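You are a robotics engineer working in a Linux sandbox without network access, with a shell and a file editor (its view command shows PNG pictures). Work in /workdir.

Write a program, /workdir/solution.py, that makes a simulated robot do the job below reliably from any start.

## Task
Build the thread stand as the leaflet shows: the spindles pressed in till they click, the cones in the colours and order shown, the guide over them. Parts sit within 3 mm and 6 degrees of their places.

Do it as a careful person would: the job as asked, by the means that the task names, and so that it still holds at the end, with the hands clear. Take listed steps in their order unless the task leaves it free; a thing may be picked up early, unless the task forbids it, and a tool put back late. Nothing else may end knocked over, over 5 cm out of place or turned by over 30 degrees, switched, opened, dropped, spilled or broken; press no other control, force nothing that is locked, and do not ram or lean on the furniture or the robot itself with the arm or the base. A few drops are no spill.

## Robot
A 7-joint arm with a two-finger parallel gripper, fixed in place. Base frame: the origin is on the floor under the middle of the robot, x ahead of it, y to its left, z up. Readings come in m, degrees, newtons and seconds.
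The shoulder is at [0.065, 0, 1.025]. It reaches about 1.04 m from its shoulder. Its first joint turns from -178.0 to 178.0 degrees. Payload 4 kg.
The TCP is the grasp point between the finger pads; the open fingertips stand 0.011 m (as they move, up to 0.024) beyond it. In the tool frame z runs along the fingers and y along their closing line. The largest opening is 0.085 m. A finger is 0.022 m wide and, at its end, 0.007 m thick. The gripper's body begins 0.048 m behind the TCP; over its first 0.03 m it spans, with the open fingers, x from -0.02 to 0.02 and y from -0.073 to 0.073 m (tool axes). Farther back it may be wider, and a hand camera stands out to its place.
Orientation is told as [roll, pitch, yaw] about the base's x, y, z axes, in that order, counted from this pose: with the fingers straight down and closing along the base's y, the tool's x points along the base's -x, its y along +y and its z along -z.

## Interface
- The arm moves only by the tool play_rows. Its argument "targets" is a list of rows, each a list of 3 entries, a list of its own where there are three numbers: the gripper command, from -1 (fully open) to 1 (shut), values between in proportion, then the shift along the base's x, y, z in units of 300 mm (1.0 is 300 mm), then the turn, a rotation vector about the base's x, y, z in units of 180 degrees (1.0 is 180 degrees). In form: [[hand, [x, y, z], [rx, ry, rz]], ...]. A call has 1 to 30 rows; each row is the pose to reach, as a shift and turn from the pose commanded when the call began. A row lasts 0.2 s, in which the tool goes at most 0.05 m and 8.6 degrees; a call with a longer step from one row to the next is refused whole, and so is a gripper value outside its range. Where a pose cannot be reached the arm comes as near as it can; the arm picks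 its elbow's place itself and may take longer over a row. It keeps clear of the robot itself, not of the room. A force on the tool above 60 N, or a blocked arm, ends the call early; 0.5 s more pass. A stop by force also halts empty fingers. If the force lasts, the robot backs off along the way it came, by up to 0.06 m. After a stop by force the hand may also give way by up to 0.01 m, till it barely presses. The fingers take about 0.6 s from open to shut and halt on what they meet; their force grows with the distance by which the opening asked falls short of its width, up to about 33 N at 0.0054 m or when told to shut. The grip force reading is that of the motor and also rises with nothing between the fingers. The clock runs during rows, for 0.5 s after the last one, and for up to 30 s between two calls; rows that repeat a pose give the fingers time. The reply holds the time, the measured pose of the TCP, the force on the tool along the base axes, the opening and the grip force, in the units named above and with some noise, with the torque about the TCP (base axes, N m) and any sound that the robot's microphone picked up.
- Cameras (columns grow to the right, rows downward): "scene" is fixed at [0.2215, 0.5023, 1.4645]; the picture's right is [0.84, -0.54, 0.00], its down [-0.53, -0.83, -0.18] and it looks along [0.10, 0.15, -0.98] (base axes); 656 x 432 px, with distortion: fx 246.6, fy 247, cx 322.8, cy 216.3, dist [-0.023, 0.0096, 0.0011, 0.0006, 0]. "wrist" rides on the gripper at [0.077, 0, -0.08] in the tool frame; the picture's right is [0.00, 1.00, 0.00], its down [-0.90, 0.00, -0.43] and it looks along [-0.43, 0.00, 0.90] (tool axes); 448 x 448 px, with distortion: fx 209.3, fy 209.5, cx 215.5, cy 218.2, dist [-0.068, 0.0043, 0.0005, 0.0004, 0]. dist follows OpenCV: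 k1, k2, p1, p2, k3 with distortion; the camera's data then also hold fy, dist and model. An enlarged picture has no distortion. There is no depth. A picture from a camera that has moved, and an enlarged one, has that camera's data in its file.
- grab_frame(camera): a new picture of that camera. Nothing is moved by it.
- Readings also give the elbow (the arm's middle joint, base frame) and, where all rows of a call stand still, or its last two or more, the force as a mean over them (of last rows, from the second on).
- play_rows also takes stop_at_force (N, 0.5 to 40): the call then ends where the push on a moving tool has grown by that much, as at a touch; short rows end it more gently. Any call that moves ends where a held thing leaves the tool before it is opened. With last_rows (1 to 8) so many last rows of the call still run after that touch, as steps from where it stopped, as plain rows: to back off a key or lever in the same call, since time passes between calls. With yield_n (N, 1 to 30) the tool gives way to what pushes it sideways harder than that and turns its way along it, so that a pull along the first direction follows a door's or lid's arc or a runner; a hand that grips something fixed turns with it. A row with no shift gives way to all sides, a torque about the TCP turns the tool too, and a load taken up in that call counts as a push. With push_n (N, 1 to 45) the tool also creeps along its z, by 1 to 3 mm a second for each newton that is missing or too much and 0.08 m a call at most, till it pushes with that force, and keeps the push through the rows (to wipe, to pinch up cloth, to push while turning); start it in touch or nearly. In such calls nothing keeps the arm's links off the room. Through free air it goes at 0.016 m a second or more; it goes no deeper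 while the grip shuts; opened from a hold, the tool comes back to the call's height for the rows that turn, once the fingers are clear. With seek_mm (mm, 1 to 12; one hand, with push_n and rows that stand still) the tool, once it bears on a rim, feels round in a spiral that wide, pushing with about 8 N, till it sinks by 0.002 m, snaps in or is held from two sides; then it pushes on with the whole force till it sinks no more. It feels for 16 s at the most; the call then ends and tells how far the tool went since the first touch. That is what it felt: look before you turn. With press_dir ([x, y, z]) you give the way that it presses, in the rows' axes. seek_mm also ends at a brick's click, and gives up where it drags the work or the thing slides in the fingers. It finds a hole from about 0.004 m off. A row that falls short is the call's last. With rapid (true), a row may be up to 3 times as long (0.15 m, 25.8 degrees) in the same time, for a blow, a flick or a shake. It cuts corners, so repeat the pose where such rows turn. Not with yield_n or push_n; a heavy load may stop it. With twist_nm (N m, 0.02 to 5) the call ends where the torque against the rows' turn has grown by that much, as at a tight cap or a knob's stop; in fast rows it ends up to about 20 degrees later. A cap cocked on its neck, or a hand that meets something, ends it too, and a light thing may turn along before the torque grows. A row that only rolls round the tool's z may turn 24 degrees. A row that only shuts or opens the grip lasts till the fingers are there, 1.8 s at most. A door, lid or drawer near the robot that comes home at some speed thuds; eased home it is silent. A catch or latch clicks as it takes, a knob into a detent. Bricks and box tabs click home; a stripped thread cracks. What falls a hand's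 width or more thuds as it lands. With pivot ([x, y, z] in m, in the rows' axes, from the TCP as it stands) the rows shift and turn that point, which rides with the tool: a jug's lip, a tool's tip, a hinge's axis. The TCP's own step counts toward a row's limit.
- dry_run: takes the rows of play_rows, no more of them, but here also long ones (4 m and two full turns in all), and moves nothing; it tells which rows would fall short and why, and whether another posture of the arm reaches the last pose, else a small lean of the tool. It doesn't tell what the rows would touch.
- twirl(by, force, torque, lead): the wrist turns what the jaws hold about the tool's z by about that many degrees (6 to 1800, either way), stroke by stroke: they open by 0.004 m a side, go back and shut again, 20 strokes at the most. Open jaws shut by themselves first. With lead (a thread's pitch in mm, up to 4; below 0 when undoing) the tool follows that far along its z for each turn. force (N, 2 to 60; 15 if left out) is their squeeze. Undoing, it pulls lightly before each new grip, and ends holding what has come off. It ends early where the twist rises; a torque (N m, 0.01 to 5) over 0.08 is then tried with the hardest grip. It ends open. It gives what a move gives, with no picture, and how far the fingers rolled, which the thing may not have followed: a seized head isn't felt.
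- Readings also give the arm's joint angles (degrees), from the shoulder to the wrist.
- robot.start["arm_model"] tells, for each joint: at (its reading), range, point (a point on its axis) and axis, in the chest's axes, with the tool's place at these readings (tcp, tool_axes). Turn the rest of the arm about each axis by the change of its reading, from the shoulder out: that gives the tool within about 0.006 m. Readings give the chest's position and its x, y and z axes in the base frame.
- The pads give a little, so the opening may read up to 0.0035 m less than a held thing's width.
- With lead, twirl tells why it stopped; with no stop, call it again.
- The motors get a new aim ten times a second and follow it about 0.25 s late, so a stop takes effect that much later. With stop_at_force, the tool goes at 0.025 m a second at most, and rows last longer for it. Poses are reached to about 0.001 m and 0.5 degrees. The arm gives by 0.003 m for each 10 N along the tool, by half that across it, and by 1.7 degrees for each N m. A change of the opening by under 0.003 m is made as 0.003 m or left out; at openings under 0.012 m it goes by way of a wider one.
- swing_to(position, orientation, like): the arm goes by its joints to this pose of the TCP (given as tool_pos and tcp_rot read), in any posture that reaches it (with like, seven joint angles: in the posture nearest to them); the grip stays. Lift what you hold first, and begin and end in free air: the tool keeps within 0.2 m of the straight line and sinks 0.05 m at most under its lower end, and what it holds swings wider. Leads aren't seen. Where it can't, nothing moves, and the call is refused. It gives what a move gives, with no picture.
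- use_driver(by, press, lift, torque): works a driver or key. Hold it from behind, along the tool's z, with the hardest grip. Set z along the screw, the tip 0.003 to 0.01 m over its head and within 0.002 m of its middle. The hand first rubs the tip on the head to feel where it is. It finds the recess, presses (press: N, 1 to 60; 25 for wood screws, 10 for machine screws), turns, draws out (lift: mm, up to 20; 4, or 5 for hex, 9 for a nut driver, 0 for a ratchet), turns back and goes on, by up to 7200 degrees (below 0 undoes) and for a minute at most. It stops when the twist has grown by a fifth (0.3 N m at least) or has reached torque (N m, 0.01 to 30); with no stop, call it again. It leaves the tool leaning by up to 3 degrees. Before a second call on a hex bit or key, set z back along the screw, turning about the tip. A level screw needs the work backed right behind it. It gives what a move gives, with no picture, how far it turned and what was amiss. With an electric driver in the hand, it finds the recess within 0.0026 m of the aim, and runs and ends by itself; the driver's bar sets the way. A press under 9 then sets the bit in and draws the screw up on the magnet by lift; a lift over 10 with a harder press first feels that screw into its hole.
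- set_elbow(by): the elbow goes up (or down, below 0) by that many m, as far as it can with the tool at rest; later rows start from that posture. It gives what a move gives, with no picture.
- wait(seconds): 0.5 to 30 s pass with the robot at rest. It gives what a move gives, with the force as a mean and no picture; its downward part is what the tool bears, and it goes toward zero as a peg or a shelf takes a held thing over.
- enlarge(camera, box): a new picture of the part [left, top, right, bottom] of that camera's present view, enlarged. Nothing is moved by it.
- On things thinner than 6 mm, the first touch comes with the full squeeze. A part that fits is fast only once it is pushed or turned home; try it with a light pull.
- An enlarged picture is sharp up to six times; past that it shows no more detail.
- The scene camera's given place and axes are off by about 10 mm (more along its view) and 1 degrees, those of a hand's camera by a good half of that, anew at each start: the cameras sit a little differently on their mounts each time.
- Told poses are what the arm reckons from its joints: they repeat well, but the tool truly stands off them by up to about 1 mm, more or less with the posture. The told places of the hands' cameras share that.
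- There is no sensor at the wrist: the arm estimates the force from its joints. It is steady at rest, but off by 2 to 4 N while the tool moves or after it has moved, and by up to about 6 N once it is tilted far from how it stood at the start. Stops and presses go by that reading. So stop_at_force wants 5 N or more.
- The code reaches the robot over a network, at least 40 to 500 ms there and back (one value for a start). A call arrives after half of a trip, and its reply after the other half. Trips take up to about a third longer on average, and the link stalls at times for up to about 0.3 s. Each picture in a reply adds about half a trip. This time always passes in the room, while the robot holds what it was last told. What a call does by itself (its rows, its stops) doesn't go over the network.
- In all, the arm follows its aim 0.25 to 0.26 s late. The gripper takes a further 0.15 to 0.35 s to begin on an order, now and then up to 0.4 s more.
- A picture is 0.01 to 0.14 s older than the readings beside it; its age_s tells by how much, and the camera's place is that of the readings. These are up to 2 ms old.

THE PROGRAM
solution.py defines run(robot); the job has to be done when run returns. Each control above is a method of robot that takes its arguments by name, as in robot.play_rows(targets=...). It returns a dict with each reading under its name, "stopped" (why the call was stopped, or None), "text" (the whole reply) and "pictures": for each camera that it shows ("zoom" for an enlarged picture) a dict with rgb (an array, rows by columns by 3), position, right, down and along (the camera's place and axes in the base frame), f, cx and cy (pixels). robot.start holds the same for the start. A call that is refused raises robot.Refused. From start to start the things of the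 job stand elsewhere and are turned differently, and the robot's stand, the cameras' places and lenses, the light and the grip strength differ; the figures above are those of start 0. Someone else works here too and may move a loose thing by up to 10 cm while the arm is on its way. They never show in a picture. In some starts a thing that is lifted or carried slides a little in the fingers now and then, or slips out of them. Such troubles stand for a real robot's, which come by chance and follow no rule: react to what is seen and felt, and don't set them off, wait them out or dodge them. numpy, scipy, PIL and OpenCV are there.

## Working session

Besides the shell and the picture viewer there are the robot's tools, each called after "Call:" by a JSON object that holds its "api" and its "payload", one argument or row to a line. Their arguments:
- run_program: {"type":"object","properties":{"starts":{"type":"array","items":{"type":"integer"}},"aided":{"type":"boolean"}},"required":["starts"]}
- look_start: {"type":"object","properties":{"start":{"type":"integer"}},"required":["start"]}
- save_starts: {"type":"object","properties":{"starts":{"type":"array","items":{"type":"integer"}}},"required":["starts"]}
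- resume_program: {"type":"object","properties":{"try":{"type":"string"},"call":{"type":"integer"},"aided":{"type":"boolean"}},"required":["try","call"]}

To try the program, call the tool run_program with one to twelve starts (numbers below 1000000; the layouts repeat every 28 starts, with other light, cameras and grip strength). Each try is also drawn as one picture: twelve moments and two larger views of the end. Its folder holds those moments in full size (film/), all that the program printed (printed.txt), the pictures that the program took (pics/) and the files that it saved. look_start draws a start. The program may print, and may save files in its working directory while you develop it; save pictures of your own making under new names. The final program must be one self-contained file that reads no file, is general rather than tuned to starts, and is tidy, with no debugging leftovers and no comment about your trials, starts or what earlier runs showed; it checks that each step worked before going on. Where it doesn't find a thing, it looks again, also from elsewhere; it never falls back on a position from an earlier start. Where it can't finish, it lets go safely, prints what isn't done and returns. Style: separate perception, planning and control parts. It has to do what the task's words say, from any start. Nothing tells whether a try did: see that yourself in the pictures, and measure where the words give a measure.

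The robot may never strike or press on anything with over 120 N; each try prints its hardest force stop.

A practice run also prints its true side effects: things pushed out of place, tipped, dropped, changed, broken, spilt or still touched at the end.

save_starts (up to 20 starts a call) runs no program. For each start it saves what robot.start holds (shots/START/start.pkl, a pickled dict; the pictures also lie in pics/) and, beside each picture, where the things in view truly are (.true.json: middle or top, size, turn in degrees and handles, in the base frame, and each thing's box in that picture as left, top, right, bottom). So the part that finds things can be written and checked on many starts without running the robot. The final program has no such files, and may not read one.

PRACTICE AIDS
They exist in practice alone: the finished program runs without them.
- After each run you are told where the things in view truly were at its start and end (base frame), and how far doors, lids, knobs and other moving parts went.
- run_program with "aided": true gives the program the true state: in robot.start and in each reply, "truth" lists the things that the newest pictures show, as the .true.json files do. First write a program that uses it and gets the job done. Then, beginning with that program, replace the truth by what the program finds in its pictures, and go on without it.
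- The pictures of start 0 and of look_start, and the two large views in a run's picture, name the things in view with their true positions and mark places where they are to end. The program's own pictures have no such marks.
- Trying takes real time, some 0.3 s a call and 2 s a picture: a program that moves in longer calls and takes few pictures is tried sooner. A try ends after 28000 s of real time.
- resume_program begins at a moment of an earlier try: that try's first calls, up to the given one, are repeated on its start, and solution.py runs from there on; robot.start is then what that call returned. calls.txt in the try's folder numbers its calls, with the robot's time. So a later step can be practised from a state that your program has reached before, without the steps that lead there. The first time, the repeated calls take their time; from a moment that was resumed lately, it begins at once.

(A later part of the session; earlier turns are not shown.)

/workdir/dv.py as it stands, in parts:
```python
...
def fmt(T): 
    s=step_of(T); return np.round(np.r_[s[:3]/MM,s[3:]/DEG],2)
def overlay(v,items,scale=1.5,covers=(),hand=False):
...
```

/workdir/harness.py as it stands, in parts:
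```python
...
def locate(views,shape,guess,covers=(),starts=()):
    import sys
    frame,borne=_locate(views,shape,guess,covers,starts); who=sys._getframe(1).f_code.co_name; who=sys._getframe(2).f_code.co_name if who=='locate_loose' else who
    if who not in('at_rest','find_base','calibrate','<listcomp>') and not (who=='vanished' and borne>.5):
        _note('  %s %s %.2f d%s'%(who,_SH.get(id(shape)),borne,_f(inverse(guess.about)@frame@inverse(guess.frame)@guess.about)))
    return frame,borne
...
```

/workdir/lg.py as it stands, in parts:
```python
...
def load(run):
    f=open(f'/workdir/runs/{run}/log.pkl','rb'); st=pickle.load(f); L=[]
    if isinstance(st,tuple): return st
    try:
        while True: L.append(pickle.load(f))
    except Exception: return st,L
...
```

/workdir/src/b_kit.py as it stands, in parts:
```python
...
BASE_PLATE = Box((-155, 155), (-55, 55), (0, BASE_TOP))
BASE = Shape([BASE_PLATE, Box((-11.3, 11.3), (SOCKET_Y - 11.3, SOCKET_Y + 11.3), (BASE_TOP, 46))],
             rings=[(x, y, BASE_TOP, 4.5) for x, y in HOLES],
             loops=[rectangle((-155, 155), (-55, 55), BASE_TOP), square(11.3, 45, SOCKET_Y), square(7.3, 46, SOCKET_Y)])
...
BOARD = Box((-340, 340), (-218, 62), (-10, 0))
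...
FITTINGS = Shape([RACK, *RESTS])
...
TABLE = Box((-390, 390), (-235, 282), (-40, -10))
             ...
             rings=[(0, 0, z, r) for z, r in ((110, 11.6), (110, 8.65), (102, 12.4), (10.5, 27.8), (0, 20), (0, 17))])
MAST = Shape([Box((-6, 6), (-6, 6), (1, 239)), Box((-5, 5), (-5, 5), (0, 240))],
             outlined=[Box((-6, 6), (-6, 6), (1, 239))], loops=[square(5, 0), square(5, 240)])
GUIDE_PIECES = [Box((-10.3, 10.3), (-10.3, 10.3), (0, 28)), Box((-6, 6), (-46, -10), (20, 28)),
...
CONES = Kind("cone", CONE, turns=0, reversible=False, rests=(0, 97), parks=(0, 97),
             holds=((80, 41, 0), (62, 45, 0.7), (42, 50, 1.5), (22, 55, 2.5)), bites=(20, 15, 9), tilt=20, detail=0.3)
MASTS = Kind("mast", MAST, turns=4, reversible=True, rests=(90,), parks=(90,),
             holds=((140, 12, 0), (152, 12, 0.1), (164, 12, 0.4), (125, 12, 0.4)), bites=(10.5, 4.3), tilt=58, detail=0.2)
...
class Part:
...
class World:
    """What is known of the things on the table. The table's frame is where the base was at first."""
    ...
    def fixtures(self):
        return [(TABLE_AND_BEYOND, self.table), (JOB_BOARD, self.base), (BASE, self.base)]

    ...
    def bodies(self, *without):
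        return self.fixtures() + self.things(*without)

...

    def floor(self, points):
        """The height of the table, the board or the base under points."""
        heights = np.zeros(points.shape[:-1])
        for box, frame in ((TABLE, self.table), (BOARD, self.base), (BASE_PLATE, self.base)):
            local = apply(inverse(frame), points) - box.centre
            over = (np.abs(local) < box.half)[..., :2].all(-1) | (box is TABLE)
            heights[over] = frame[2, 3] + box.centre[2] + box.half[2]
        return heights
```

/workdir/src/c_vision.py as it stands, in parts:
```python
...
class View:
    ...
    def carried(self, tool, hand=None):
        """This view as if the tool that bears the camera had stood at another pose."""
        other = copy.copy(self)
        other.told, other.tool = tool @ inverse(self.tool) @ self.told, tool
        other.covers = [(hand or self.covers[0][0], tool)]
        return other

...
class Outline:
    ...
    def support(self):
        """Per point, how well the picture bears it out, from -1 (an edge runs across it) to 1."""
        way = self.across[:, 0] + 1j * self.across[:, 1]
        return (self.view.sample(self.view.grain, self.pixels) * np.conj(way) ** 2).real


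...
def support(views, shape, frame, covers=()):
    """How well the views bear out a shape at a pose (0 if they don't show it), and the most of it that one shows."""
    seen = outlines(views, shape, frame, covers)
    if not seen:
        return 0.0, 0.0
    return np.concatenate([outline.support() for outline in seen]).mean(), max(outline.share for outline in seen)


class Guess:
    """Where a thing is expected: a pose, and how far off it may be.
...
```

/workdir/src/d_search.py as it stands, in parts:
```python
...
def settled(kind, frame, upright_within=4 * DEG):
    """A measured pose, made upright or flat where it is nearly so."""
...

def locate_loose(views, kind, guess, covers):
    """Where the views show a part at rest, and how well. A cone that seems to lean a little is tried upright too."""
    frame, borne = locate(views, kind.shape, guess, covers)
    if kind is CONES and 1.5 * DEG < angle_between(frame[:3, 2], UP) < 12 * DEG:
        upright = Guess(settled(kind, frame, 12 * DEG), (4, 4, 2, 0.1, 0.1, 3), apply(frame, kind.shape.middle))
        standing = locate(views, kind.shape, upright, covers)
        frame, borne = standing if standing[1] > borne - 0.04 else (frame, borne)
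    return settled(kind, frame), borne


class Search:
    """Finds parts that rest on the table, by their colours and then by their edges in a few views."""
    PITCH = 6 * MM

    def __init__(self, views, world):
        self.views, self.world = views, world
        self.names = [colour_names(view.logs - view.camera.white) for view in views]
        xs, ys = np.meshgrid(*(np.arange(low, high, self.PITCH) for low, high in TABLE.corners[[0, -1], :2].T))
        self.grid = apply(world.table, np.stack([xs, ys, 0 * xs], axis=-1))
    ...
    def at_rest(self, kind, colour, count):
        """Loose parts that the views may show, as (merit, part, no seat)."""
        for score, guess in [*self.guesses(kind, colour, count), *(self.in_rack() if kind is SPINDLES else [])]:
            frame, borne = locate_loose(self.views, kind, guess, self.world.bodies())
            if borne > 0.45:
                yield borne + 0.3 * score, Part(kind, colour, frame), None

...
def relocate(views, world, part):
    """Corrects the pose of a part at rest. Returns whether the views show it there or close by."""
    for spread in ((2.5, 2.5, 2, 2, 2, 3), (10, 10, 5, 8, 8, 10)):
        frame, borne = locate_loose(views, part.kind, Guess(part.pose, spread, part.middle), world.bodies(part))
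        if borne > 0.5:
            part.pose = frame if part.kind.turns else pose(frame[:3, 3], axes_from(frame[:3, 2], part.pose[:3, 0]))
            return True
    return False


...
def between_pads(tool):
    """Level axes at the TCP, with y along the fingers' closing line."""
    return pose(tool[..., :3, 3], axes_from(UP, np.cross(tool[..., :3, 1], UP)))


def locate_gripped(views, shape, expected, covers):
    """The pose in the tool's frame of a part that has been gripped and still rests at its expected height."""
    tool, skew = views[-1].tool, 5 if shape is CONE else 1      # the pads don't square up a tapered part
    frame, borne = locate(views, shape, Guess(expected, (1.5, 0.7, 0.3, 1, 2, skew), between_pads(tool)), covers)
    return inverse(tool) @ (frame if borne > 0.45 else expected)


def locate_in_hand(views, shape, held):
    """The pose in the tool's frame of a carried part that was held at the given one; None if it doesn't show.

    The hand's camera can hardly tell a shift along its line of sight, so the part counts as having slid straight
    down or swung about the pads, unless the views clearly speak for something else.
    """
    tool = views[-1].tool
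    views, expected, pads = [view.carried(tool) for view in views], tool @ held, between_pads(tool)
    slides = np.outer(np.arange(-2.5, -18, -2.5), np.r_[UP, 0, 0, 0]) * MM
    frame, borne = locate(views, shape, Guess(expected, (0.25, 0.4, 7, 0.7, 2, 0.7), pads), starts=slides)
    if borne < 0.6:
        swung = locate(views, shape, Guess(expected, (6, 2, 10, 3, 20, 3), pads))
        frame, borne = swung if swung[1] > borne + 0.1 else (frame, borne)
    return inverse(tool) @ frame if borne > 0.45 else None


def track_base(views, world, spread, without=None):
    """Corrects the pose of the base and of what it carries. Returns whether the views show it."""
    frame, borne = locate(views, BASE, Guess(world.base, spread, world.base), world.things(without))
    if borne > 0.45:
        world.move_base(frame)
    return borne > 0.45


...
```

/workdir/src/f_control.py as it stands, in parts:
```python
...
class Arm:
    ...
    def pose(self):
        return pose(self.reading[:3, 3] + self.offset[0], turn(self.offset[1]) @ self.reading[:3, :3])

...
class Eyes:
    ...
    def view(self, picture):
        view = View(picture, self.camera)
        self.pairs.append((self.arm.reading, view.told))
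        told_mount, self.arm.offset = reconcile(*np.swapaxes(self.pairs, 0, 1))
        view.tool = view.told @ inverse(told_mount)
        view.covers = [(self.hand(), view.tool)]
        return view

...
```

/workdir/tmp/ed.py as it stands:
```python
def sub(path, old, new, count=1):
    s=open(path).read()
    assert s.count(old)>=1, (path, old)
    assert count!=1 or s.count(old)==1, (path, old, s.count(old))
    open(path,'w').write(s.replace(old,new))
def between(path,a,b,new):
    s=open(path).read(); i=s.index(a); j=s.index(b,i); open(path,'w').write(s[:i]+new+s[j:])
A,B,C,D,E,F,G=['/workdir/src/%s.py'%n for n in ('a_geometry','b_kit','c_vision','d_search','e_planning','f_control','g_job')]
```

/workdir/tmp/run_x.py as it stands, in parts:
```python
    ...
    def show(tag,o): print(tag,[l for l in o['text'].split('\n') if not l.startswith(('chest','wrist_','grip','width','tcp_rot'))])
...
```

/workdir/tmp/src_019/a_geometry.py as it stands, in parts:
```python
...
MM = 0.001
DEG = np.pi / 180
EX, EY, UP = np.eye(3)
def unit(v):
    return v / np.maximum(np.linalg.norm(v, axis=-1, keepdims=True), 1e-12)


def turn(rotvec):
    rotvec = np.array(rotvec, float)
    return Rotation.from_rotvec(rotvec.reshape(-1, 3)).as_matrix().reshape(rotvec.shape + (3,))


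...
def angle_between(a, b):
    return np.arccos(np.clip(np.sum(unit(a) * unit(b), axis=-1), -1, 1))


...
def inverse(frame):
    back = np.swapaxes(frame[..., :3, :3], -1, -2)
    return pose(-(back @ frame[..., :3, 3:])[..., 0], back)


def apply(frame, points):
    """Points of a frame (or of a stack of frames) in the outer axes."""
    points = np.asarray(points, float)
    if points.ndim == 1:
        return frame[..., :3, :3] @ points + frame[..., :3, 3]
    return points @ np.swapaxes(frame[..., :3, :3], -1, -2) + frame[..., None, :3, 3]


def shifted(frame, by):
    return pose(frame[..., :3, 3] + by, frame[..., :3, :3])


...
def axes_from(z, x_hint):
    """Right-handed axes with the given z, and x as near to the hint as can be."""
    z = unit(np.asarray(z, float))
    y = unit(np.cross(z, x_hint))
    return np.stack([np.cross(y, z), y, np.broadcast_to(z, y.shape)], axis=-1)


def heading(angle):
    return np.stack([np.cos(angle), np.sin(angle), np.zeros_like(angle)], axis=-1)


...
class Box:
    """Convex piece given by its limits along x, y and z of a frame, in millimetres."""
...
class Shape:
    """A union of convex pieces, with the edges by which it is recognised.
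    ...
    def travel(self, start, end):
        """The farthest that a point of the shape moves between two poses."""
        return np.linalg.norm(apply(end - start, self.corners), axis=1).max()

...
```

```bash
cd /workdir && cat > tmp/mds.py <<'E'
from lg import *
DS=pickle.load(open('/workdir/tmp/masts.pkl','rb'))
def live(vs):
    out=[]
    for v in vs:
        v=copy.copy(v); v.rgb=np.float32(v.rgb); v.tone=cv2.GaussianBlur(255*(v.rgb/255)**0.75,(0,0),0.7); v.edge_maps={}; out.append(v)
    return out
def lying(t,base,tool):
    """true pose of the lying mast, its z toward the camera side of the hand"""
    ax=heading((t['yaw']+90)*DEG); ax=ax*np.sign(ax@tool[:3,0]); R=axes_from(ax,UP); c=np.array([*t['centre'][:2],base[2,3]+.014])
    return pose(c-R@MAST.middle,R)
E
cat > tmp/m2.py <<'E'
from mds import *
ims=[]
for run in sys.argv[1:]:
    D=DS[run]
    for k in('hover','grip'):
        vs,t=D[k]; vs=live(vs); f=lying(t,D['base'],vs[0].tool); pads=between_pads(vs[0].tool)
        f2,b=locate(vs,MAST,Guess(f,(1.5,1.5,.05,1 if k=='grip' else .1,.02,1),pose(apply(f,MAST.middle),pads[:3,:3])))
        f3,b3=locate(vs,MAST,Guess(f,(2.5,2.5,2,2,2,3),pose(apply(f,MAST.middle),pads[:3,:3])))
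        ab=pose(apply(f,MAST.middle),pads[:3,:3])
        print(run,k,'%.2f'%b,fmt(inverse(ab)@f2@inverse(f)@ab),'free %.2f'%b3,fmt(inverse(ab)@f3@inverse(f)@ab))
        im=overlay(vs[1],[(MAST,f2)],2); ims.append(im[:,270:650])
cv2.imwrite('tmp/z2.png',np.hstack(ims))
E
PYTHONPATH=tmp ./py tmp/m2.py 022_start23 022_start19; cat py
```

```text
#!/bin/bash
PYTHONPATH=/workdir:/workdir/src:$PYTHONPATH exec python3 "$@"Traceback (most recent call last):
  File "/workdir/tmp/m2.py", line 1, in <module>
    from mds import *
  File "/workdir/tmp/mds.py", line 1, in <module>
    from lg import *
  File "/workdir/lg.py", line 1, in <module>
    from dv import *
  File "/workdir/dv.py", line 1, in <module>
    import sys,pickle,cv2,time,json,numpy as np
ModuleNotFoundError: No module named 'cv2'
```

View /workdir/tmp/z2.png

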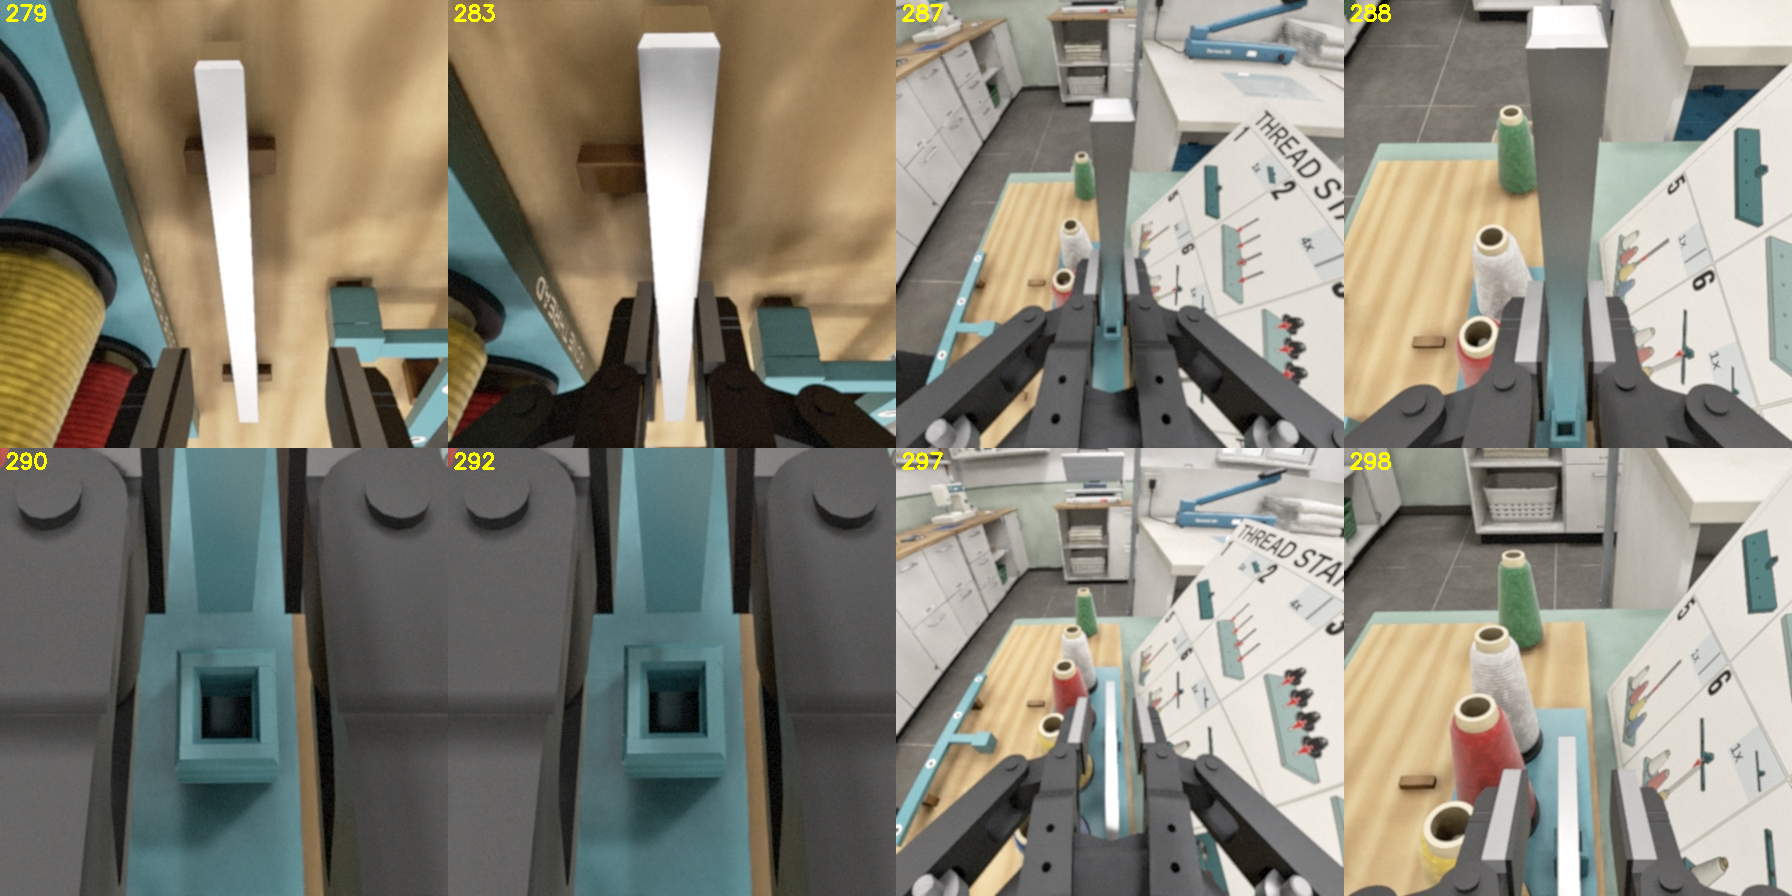

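```bash
cd /workdir && ./py tmp/m2.py 022_start23 022_start19
```

```text
022_start23 hover 0.75 [ 1.13 -0.97  0.   -0.   -0.   -3.97] free 0.73 [ 1.98 -0.72  3.61 -1.93  1.82 -3.97]
022_start23 grip 0.62 [ 0.54 -0.37  0.   -0.22 -0.    0.33] free 0.63 [ 0.5  -0.33  0.17 -0.39 -0.03  0.35]
022_start19 hover 0.78 [-0.36  0.51  0.   -0.   -0.   -4.87] free 0.81 [-2.04  0.67  2.4  -1.35  0.78 -4.96]
022_start19 grip 0.75 [-0.25  0.88  0.01 -1.14 -0.    0.14] free 0.76 [-0.41  0.68  0.62 -2.7   0.02  0.04]
```

View /workdir/tmp/z2.png

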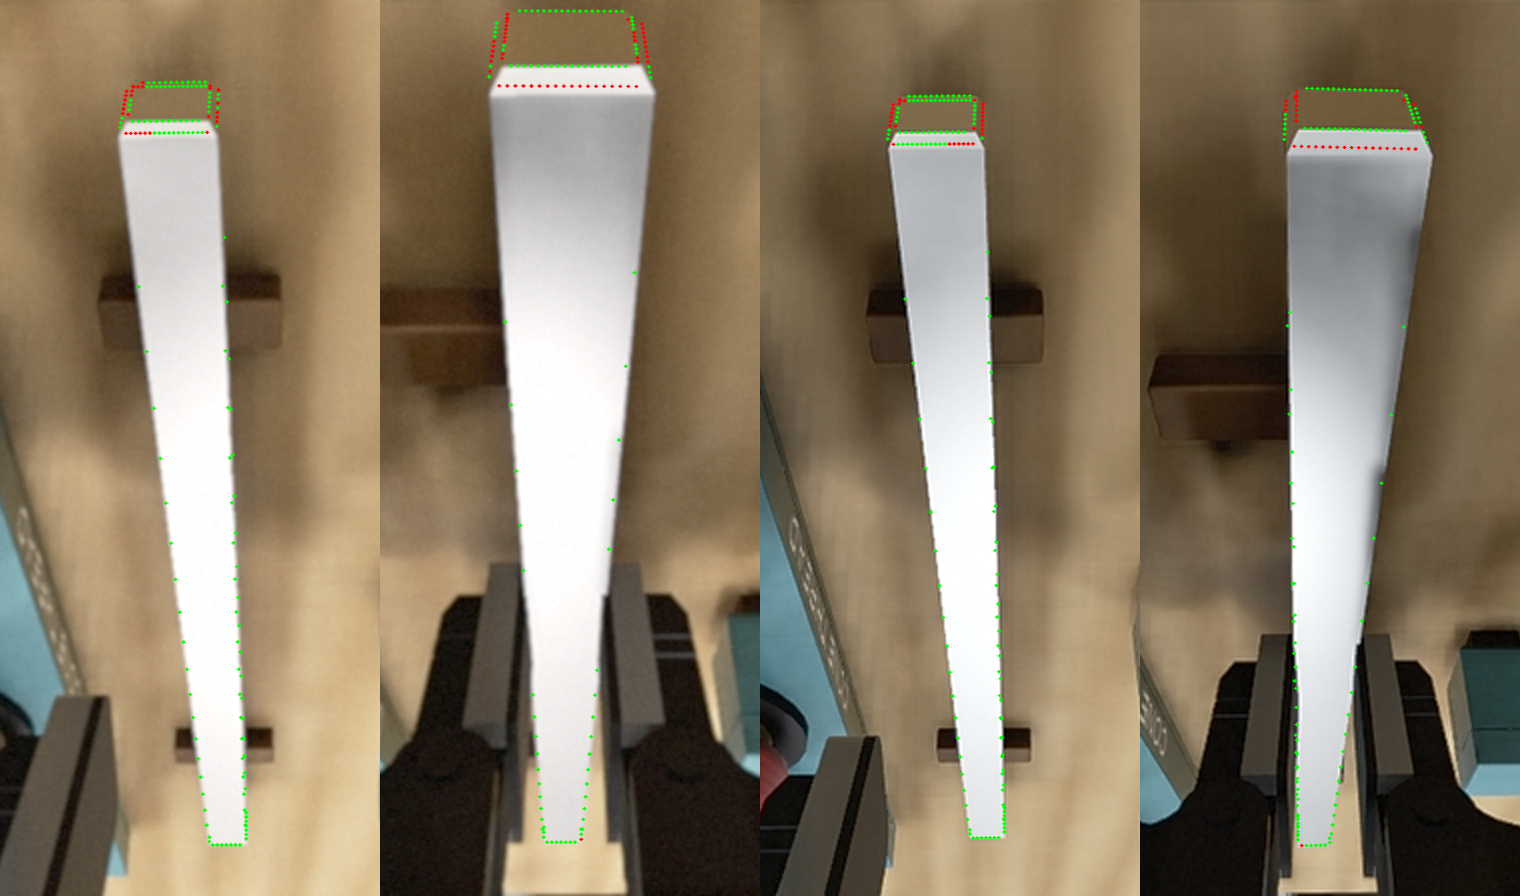

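```bash
cd /workdir/tmp && cat > e42.py <<'E'
from ed import *
sub(B,'''MAST = Shape([Box((-6, 6), (-6, 6), (1, 239)), Box((-5, 5), (-5, 5), (0, 240))],
             outlined=[Box((-6, 6), (-6, 6), (1, 239))], loops''','''MAST = Shape([Box((-6, 6), (-6, 6), (2, 238)), Box((-5, 5), (-5, 5), (0, 240))],
             outlined=[Box((-6, 6), (-6, 6), (2, 238))], loops''')
E
python3 e42.py; cat > m3.py <<'E'
from mds import *
mode=sys.argv[1]; runs=list(DS)[int(sys.argv[2])::2]
rng=np.random.default_rng(0)
for run in runs:
    D=DS[run]; base=D['base']; vs,t=D['hover']; vs=live(vs); tool=vs[0].tool
    t=dict(t); t['yaw']=np.degrees(np.arctan2(base[1,0],base[0,0]))-90
    f=lying(t,base,tool); w=World(base,base); 
    g=shifted(f,np.array([1,-1,2])*MM); m=apply(g,MAST.middle); g=pose(m)@pose(axes=turn(between_pads(tool)[:3,1]*.7*DEG))@pose(-m)@g
    part=Part(MASTS,'white',g); w.parts=[part]
    relocate(vs,w,part)
    if mode=='true':
        part.pose=locate(vs,MAST,Guess(f,(1.5,1.5,.05,.1,.02,2),pose(apply(f,MAST.middle),between_pads(tool)[:3,:3])))[0]
    txt='%-13s reloc z%.1f p%.1f'%(run,(part.middle-base[:3,3])[2]/MM,np.degrees(part.pose[2,2]))
    vs,t=D['grip']; vs=live(vs); tool=vs[-1].tool; pads=between_pads(tool)
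    # as expected after the fingers have centred it
    loc=inverse(pads)@part.pose; loc[1,3]=0; ax=loc[:3,2]*(1,0,1); loc=pose(loc[:3,3],axes_from(ax,UP)); exp=pads@loc
    held=locate_gripped(vs,MAST,exp,w.fixtures()); fr=tool@held
    txt+=' grip %.2f z%.1f p%.1f'%(support(vs,MAST,fr)[0],(apply(fr,MAST.middle)-base[:3,3])[2]/MM,np.degrees(fr[2,2]))
    ref=inverse(tool)@locate(vs,MAST,Guess(shifted(pose(exp[:3,3],axes_from(exp[:3,2]*(1,1,0),UP)),UP*(base[2,3]+.014-exp[2,3])),(2,1,.02,.5,.02,1),pads))[0]
    gripped=held
    for k in('carry','sight'):
        if k not in D: continue
        vs,t=D[k]; vs=live(vs); tool=vs[-1].tool; pads=between_pads(tool)
        h=locate_in_hand(vs,MAST,gripped)
        if h is None: txt+=' %s None'%k; continue
        if MAST.travel(gripped,h)>3*MM: gripped=h
        cv=[v.carried(tool) for v in vs]
        txt+=' | %s %.2f(%.2f) foot %s'%(k,support(cv,MAST,tool@h)[0],support(cv,MAST,tool@ref)[0],(pads[:3,:3].T@((tool@h)[:3,3]-(tool@ref)[:3,3])/MM).round(1))
        if k=='sight' and t: txt+=' ref-truth %s'%(pads[:3,:3].T@(apply(tool@ref,MAST.middle)-t['centre'])/MM).round(1)
    print(txt,flush=True)
E
cd ..; (./py tmp/m3.py free 0 > tmp/o1.txt 2>&1 &); ./py tmp/m3.py free 1 > tmp/o2.txt 2>&1; sleep 4; sort tmp/o1.txt tmp/o2.txt;  (./py tmp/m3.py true 0 > tmp/o1.txt 2>&1 &); ./py tmp/m3.py true 1 > tmp/o2.txt 2>&1; sleep 4; echo; sort tmp/o1.txt tmp/o2.txt
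```

```text
020_start18   reloc z15.4 p0.2 grip 0.85 z15.4 p0.1 | carry 0.70(0.73) foot [ 4.1 -0.5  0.2] | sight 0.78(0.68) foot [0.7 0.2 0.8] ref-truth [ 1.  -0.7  1. ]
020_start2    reloc z15.9 p0.2 grip 0.72 z16.3 p-0.4 | carry 0.79(0.83) foot [1.5 0.4 0.8] | sight 0.78(0.66) foot [1.  0.4 1. ] ref-truth [ 0.6 -0.1 -0.3]
020_start5    reloc z16.0 p0.3 grip 0.73 z16.0 p0.3 | carry 0.69(0.72) foot [5.5 0.8 0. ] | sight 0.61(0.59) foot [ 3.6 -0.1  0.3] ref-truth [-0.4  0.2 -0.3]
020_start7    reloc z15.5 p0.1 grip 0.78 z15.7 p0.1
020_start9    reloc z15.7 p-0.0 grip 0.83 z15.7 p-0.3 | carry 0.68(0.70) foot [ 5.3 -0.4  0.1] | sight 0.78(0.67) foot [ 0.9 -0.3  0.5] ref-truth [-0.1 -1.3  0.3]
021_start116  reloc z15.3 p0.1 grip 0.81 z15.5 p0.3 | carry 0.77(0.79) foot [1.3 0.6 0.7] | sight 0.70(0.51) foot [1.2 0.5 1.1] ref-truth [-0.4 -2.   0.5]
021_start122  reloc z16.0 p0.0 grip 0.83 z15.8 p0.3 | carry 0.82(0.85) foot [2.2 0.6 1.1] | sight 0.80(0.60) foot [1.1 0.5 1.3] ref-truth [-1.   0.4 -1.6]
021_start123  reloc z15.1 p0.2 grip 0.77 z15.7 p-0.4 | carry 0.70(0.75) foot [ 8.  -1.4 -0.6] | sight 0.80(0.82) foot [ 0.4 -0.1  1.4] ref-truth [-1.2  1.   0.6]
021_start124  reloc z16.3 p0.4 grip 0.68 z16.2 p0.3 | carry 0.71(0.73) foot [2.3 0.7 1.2] | sight 0.82(0.56) foot [0.8 1.  1.4] ref-truth [-0.1  1.  -0.1]
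021_start125  reloc z15.1 p-0.0 grip 0.78 z15.1 p0.1 | carry 0.85(0.85) foot [ 1.2 -0.9  0.7] | sight 0.83(0.69) foot [ 0.9 -0.4  0.9] ref-truth [-0.2 -0.4  1.1]
021_start126  reloc z14.7 p-0.1 grip 0.82 z14.9 p0.2 | carry 0.79(0.82) foot [ 0.9 -0.3  0.6] | sight 0.79(0.67) foot [ 0.7 -0.3  0.6] ref-truth [0.5 1.8 0.4]
021_start127  reloc z15.4 p0.8 grip 0.73 z15.8 p0.4 | carry 0.74(0.31) foot [10.5 -2.2  3.1] | sight 0.55(0.45) foot [ 3.1 -0.7  4. ] ref-truth [-0.6  0.3 -1.7]
021_start134  reloc z14.9 p-0.0 grip 0.78 z14.8 p0.1 | carry 0.80(0.78) foot [0.7 0.  0.7] | sight 0.82(0.80) foot [ 0.4 -0.1  0.9] ref-truth [-1.3  0.1 -0.7]
022_start16   reloc z14.6 p-0.0 grip 0.69 z14.6 p-0.2 | carry 0.62(0.66) foot [ 3.9  0.1 -0.3] | sight 0.73(0.72) foot [ 0.3 -0.1  0.1] ref-truth [-0.3 -1.6  0.8]
022_start17   reloc z15.9 p0.1 grip 0.64 z15.9 p-0.1 | carry 0.63(0.70) foot [2.3 0.6 0.8] | sight 0.74(0.54) foot [1.4 0.5 1.4] ref-truth [-1.2  0.6 -0.7]
022_start19   reloc z14.9 p0.0 grip 0.84 z15.0 p-0.0 | carry 0.70(0.50) foot [0.5 1.1 0.4] | sight 0.86(0.40) foot [0.5 1.3 0.3] ref-truth [0.9 0.1 1.1]
022_start20   reloc z15.7 p1.0 grip 0.75 z16.0 p0.7 | carry 0.73(0.79) foot [ 9.6 -1.4  0.6] | sight 0.67(0.71) foot [ 0.8 -0.3  1.7] ref-truth [-0.4 -1.6 -0.6]
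022_start21   reloc z16.1 p0.2 grip 0.75 z16.4 p-0.2 | carry 0.73(0.76) foot [1.5 0.  1.1] | sight 0.78(0.64) foot [1.1 0.  1.1] ref-truth [-0.4  0.6  0.2]
022_start23   reloc z16.6 p0.7 grip 0.67 z17.6 p-0.9 | carry 0.77(0.79) foot [ 7.6 -0.   0.8] | sight 0.81(0.81) foot [0.5 0.3 1.7] ref-truth [-0.5  0.4 -0.8]
022_start24   reloc z15.5 p0.1 grip 0.76 z15.4 p0.2 | carry 0.69(0.67) foot [ 1.2 -0.   0.6] | sight 0.81(0.76) foot [0.7 0.1 0.7] ref-truth [ 0.  -1.5 -0.4]
022_start25   reloc z15.2 p0.4 grip 0.83 z15.3 p0.3 | carry 0.73(0.83) foot [0.3 0.1 0.7] | sight 0.77(0.80) foot [ 0.1 -0.1  0.7] ref-truth [ 2.2 -0.1  0.7]

020_start18   reloc z14.0 p-0.0 grip 0.84 z14.4 p-0.1 | carry 0.70(0.73) foot [0.8 0.3 0.3] | sight 0.79(0.68) foot [0.6 0.2 0.3] ref-truth [ 1.  -0.7  1. ]
020_start2    reloc z14.0 p-0.0 grip 0.79 z14.5 p-0.2 | carry 0.82(0.83) foot [ 1.1 -0.3  0.2] | sight 0.81(0.73) foot [ 0.9 -0.2  0.4] ref-truth [ 0.6  0.2 -0.3]
020_start5    reloc z14.0 p-0.0 grip 0.73 z14.3 p-0.2 | carry 0.70(0.72) foot [ 2.2  0.3 -0.1] | sight 0.71(0.58) foot [ 0.7  0.1 -0. ] ref-truth [-0.4  0.1 -0.3]
020_start7    reloc z14.0 p-0.0 grip 0.79 z14.6 p-0.3
020_start9    reloc z14.0 p0.0 grip 0.85 z14.6 p-0.1 | carry 0.70(0.72) foot [ 0.8 -0.1  0.2] | sight 0.84(0.71) foot [ 0.8 -0.1  0.1] ref-truth [-0.1 -1.4  0.3]
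021_start116  reloc z14.0 p-0.0 grip 0.75 z13.5 p1.0 | carry 0.74(0.77) foot [1.3 0.2 0.3] | sight 0.71(0.58) foot [1.1 0.1 0.3] ref-truth [-0.4 -1.8  0.5]
021_start122  reloc z14.0 p-0.0 grip 0.79 z14.3 p0.1 | carry 0.78(0.85) foot [ 2.1  0.5 -0.1] | sight 0.80(0.59) foot [1.  0.6 0.1] ref-truth [-1.   0.3 -1.6]
021_start123  reloc z14.0 p-0.0 grip 0.80 z14.4 p0.0 | carry 0.73(0.75) foot [0.3 0.1 0.2] | sight 0.84(0.81) foot [0.2 0.1 0.4] ref-truth [-1.2  0.9  0.6]
021_start124  reloc z14.0 p-0.0 grip 0.72 z14.4 p-0.1 | carry 0.75(0.74) foot [2.1 0.8 0. ] | sight 0.85(0.56) foot [0.5 1.  0.2] ref-truth [-0.1  1.  -0.1]
021_start125  reloc z14.0 p-0.0 grip 0.76 z14.4 p-0.1 | carry 0.85(0.84) foot [ 1.  -0.9  0.4] | sight 0.82(0.69) foot [ 0.8 -0.3  0.4] ref-truth [-0.2 -0.4  1.1]
021_start126  reloc z14.0 p-0.0 grip 0.80 z14.2 p0.4 | carry 0.78(0.81) foot [-0.5 -0.4  0.5] | sight 0.80(0.66) foot [ 0.7 -0.4  0.4] ref-truth [0.5 1.8 0.4]
021_start127  reloc z14.0 p-0.0 grip 0.71 z12.8 p1.6 | carry 0.71(0.72) foot [0.9 0.1 0.2] | sight 0.68(0.60) foot [ 0.7 -0.   0.3] ref-truth [-0.7  0.4  1.3]
021_start134  reloc z14.0 p-0.0 grip 0.79 z14.3 p-0.1 | carry 0.80(0.77) foot [ 0.6 -0.1  0.3] | sight 0.82(0.79) foot [ 0.3 -0.2  0.3] ref-truth [-1.3  0.2 -0.7]
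022_start16   reloc z14.0 p-0.0 grip 0.69 z14.2 p-0.2 | carry 0.63(0.66) foot [ 3.3  0.3 -0.3] | sight 0.73(0.72) foot [ 0.3 -0.1  0. ] ref-truth [-0.3 -1.6  0.8]
022_start17   reloc z14.0 p-0.0 grip 0.69 z14.5 p-0.3 | carry 0.71(0.71) foot [ 9.5 -0.4 -1.5] | sight 0.78(0.65) foot [1.1 0.1 0.2] ref-truth [-1.2  0.8 -0.7]
022_start19   reloc z14.0 p-0.0 grip 0.84 z14.3 p-0.1 | carry 0.74(0.48) foot [0.6 1.3 0.1] | sight 0.84(0.38) foot [0.5 1.4 0.4] ref-truth [0.9 0.1 1.1]
022_start20   reloc z14.0 p-0.0 grip 0.73 z14.2 p-0.1 | carry 0.73(0.74) foot [ 9.6 -2.1 -0.5] | sight 0.76(0.66) foot [ 0.5 -0.4  0.4] ref-truth [-0.4 -1.4 -0.6]
022_start21   reloc z14.0 p-0.0 grip 0.75 z14.0 p0.5 | carry 0.71(0.73) foot [-3.   1.   1.2] | sight 0.76(0.60) foot [0.9 0.5 0.3] ref-truth [-0.4  0.5  0.1]
022_start23   reloc z14.0 p-0.0 grip 0.75 z14.2 p-0.1 | carry 0.78(0.79) foot [ 0.9  0.4 -0.1] | sight 0.84(0.80) foot [0.2 0.4 0.1] ref-truth [-0.5  0.4 -0.8]
022_start24   reloc z14.0 p-0.0 grip 0.78 z14.4 p-0.1 | carry 0.71(0.63) foot [0.5 0.4 0.2] | sight 0.81(0.74) foot [0.6 0.3 0.1] ref-truth [ 0.  -1.5 -0.4]
022_start25   reloc z14.0 p0.0 grip 0.82 z14.3 p0.2 | carry 0.82(0.83) foot [0.3 0.1 0.3] | sight 0.78(0.80) foot [ 0.  -0.1  0.3] ref-truth [ 2.2 -0.1  0.7]
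```

```bash
cd /workdir/tmp && cat > e43.py <<'E'
from ed import *
between(D,'def locate_loose(','class Search:','''def bedded(world, shape, frame):
    """The pose in which a rod that lies at about this pose would rest on the fixed things under it."""
    middle, way = apply(frame, shape.middle) * (1, 1, 0), unit(frame[:3, 2] * (1, 1, 0))
    near, far = np.linspace(-1, 1, 80).reshape(2, -1) * shape.middle[2]
    near_floor, far_floor = (world.floor(middle + np.outer(half, way), fittings=True) for half in (near, far))
    slopes = (far_floor[:, None] - near_floor) / (far[:, None] - near)
    heights = near_floor - slopes * near + shape.high[0]    # of its middle, on each pair of supports
    top = max(np.vstack([frame[:3, :2].T, -frame[:3, :2].T]), key=lambda face: face[2])
    axes = axes_from(way + UP * slopes.flat[heights.argmax()], UP) @ axes_from(frame[:3, 2], top).T @ frame[:3, :3]
    return pose(middle + UP * heights.max() - axes @ shape.middle, axes)


def likelier_rest(world, kind, frame):
    """A guess at how a part truly rests where a view can mislead: a cone's lean, a rod's height. None if there is none."""
    if kind is CONES and 1.5 * DEG < angle_between(frame[:3, 2], UP) < 12 * DEG:
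        return Guess(settled(kind, frame, 12 * DEG), (4, 4, 2, 0.1, 0.1, 3), apply(frame, kind.shape.middle))
    if kind.reversible and abs(frame[2, 2]) < 0.3:
        rest = bedded(world, kind.shape, frame)
        if np.abs(apply(rest - frame, np.outer([0, 2], kind.shape.middle))).max() < 9 * MM:
            return Guess(rest, (2, 2, 0.1, 0.05, 0.05, 1), apply(rest, kind.shape.middle))
    return None


def locate_loose(views, world, kind, guess, without=None):
    """Where the views show a part at rest, and how well they do. without: the part itself, if it is known."""
    frame, borne = locate(views, kind.shape, guess, world.bodies(without))
    if rest := likelier_rest(world, kind, frame):
        resting = locate(views, kind.shape, rest, world.bodies(without))
        frame, borne = resting if resting[1] > borne - 0.05 else (frame, borne)
    return settled(kind, frame), borne


''')
sub(D,'locate_loose(self.views, kind, guess, self.world.bodies())','locate_loose(self.views, self.world, kind, guess)')
sub(D,'locate_loose(views, part.kind, Guess(part.pose, spread, part.middle), world.bodies(part))','locate_loose(views, world, part.kind, Guess(part.pose, spread, part.middle), part)')
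between(B,'    def floor(self, points):','XXXX' if False else '        return heights','''    def floor(self, points, fittings=False):
        """The height of the table, the board or the base under points; with or without what stands up from them."""
        heights = np.full(points.shape[:-1], self.table[2, 3] + TABLE.corners[-1, 2])
        local = apply(inverse(self.base), points)
        for box in (BOARD, *FITTINGS.pieces, *BASE.pieces) if fittings else (BOARD, BASE_PLATE):
            heights[(np.abs(local - box.centre) < box.half)[..., :2].all(-1)] = self.base[2, 3] + box.corners[-1, 2]
''')
between(D,'def locate_in_hand(','def track_base(','''def locate_in_hand(views, shape, held):
    """The pose in the tool's frame of a carried part that was held at the given one; None if it doesn't show.

    The hand's camera can hardly tell a shift along its line of sight, so the part counts as having stayed put, or
    slid straight down, or swung about the pads, unless the views speak for more.
    """
    tool = views[-1].tool
    views, expected, pads = [view.carried(tool) for view in views], tool @ held, between_pads(tool)
    frame, borne = locate(views, shape, Guess(expected, (0.25, 0.4, 0.7, 0.5, 0.4, 0.7), pads))
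    slides = np.outer(np.arange(-2.5, -18, -2.5), np.r_[UP, 0, 0, 0]) * MM
    slid = locate(views, shape, Guess(expected, (0.25, 0.4, 7, 0.7, 2, 0.7), pads), starts=slides)
    frame, borne = slid if slid[1] > borne + 0.03 else (frame, borne)
    if borne < 0.6:
        swung = locate(views, shape, Guess(expected, (6, 2, 10, 3, 20, 3), pads))
        frame, borne = swung if swung[1] > borne + 0.1 else (frame, borne)
    return inverse(tool) @ frame if borne > 0.45 else None


''')
E
python3 e43.py; cd ..; (./py tmp/m3.py free 0 > tmp/o1.txt 2>&1 &); ./py tmp/m3.py free 1 > tmp/o2.txt 2>&1; sleep 4; sort tmp/o1.txt tmp/o2.txt
```

```text
020_start18   reloc z14.0 p-0.0 grip 0.85 z14.4 p-0.2 | carry 0.77(0.73) foot [0.7 0.3 0.1] | sight 0.79(0.69) foot [0.6 0.3 0.1] ref-truth [ 1.  -0.8  1. ]
020_start2    reloc z14.0 p-0.0 grip 0.77 z14.4 p-0.3 | carry 0.83(0.82) foot [ 1.   0.2 -0. ] | sight 0.84(0.68) foot [ 0.8  0.3 -0.1] ref-truth [ 0.6 -0.2 -0.3]
020_start5    reloc z14.0 p-0.0 grip 0.73 z14.4 p-0.2 | carry 0.76(0.71) foot [0.6 0.1 0.1] | sight 0.71(0.58) foot [ 0.7  0.1 -0. ] ref-truth [-0.4  0.1 -0.3]
020_start7    reloc z14.0 p-0.0 grip 0.79 z14.6 p-0.3
020_start9    reloc z14.0 p0.0 grip 0.85 z14.6 p-0.1 | carry 0.71(0.72) foot [ 0.8 -0.   0.2] | sight 0.84(0.71) foot [ 0.8 -0.2  0.2] ref-truth [-0.1 -1.4  0.3]
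021_start116  reloc z14.0 p-0.0 grip 0.76 z13.5 p1.0 | carry 0.74(0.81) foot [-1.7 -0.7  0.4] | sight 0.71(0.42) foot [ 1.  -0.8  0.4] ref-truth [-0.4 -1.3  0.5]
021_start122  reloc z14.0 p-0.0 grip 0.79 z14.2 p0.0 | carry 0.85(0.85) foot [-0.2  0.1  0.3] | sight 0.81(0.64) foot [0.9 0.3 0. ] ref-truth [-1.   0.4 -1.6]
021_start123  reloc z14.0 p-0.0 grip 0.80 z14.4 p0.0 | carry 0.73(0.75) foot [ 0.3 -0.1  0.3] | sight 0.84(0.81) foot [0.2 0.2 0.3] ref-truth [-1.2  0.9  0.6]
021_start124  reloc z14.0 p-0.0 grip 0.72 z14.4 p-0.1 | carry 0.74(0.73) foot [0.6 1.  0.2] | sight 0.85(0.56) foot [0.5 1.  0.1] ref-truth [-0.1  1.  -0.1]
021_start125  reloc z14.0 p-0.0 grip 0.75 z14.4 p-0.1 | carry 0.85(0.85) foot [ 1.  -0.9  0.3] | sight 0.82(0.69) foot [ 0.8 -0.3  0.4] ref-truth [-0.2 -0.4  1.1]
021_start126  reloc z14.0 p-0.0 grip 0.80 z14.1 p0.6 | carry 0.78(0.81) foot [-0.6 -0.3  0.5] | sight 0.80(0.65) foot [ 0.6 -0.4  0.4] ref-truth [0.5 1.8 0.4]
021_start127  reloc z14.0 p-0.0 grip 0.71 z12.8 p1.6 | carry 0.71(0.72) foot [0.8 0.1 0.2] | sight 0.68(0.60) foot [0.7 0.  0.3] ref-truth [-0.7  0.4  1.3]
021_start134  reloc z14.0 p-0.0 grip 0.79 z14.4 p-0.0 | carry 0.79(0.77) foot [ 0.6 -0.   0.4] | sight 0.82(0.79) foot [ 0.3 -0.2  0.5] ref-truth [-1.3  0.2 -0.7]
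022_start16   reloc z14.0 p-0.0 grip 0.68 z14.2 p-0.1 | carry 0.67(0.66) foot [ 1.1 -0.1 -0.1] | sight 0.73(0.72) foot [ 0.3 -0.2  0. ] ref-truth [-0.3 -1.6  0.8]
022_start17   reloc z14.0 p-0.0 grip 0.69 z14.5 p-0.3 | carry 0.70(0.70) foot [0.7 0.7 0.2] | sight 0.80(0.54) foot [ 1.   0.6 -0. ] ref-truth [-1.2  0.6 -0.7]
022_start19   reloc z14.0 p-0.0 grip 0.84 z14.4 p-0.2 | carry 0.74(0.48) foot [0.5 1.2 0.1] | sight 0.86(0.39) foot [0.4 1.4 0. ] ref-truth [0.9 0.1 1.1]
022_start20   reloc z14.0 p-0.0 grip 0.74 z14.1 p-0.0 | carry 0.76(0.79) foot [0.7 0.  0. ] | sight 0.77(0.71) foot [ 0.5 -0.   0.1] ref-truth [-0.4 -1.6 -0.6]
022_start21   reloc z14.0 p-0.0 grip 0.75 z14.0 p0.5 | carry 0.76(0.73) foot [-1.2  0.2  0.6] | sight 0.80(0.60) foot [0.8 0.6 0. ] ref-truth [-0.4  0.5  0.1]
022_start23   reloc z14.0 p-0.0 grip 0.75 z14.2 p-0.1 | carry 0.78(0.79) foot [ 0.7  0.4 -0. ] | sight 0.84(0.81) foot [0.2 0.3 0.1] ref-truth [-0.5  0.4 -0.8]
022_start24   reloc z14.0 p-0.0 grip 0.78 z14.4 p-0.1 | carry 0.72(0.66) foot [-0.1  0.1  0.3] | sight 0.81(0.76) foot [0.6 0.2 0.1] ref-truth [ 0.  -1.5 -0.4]
```

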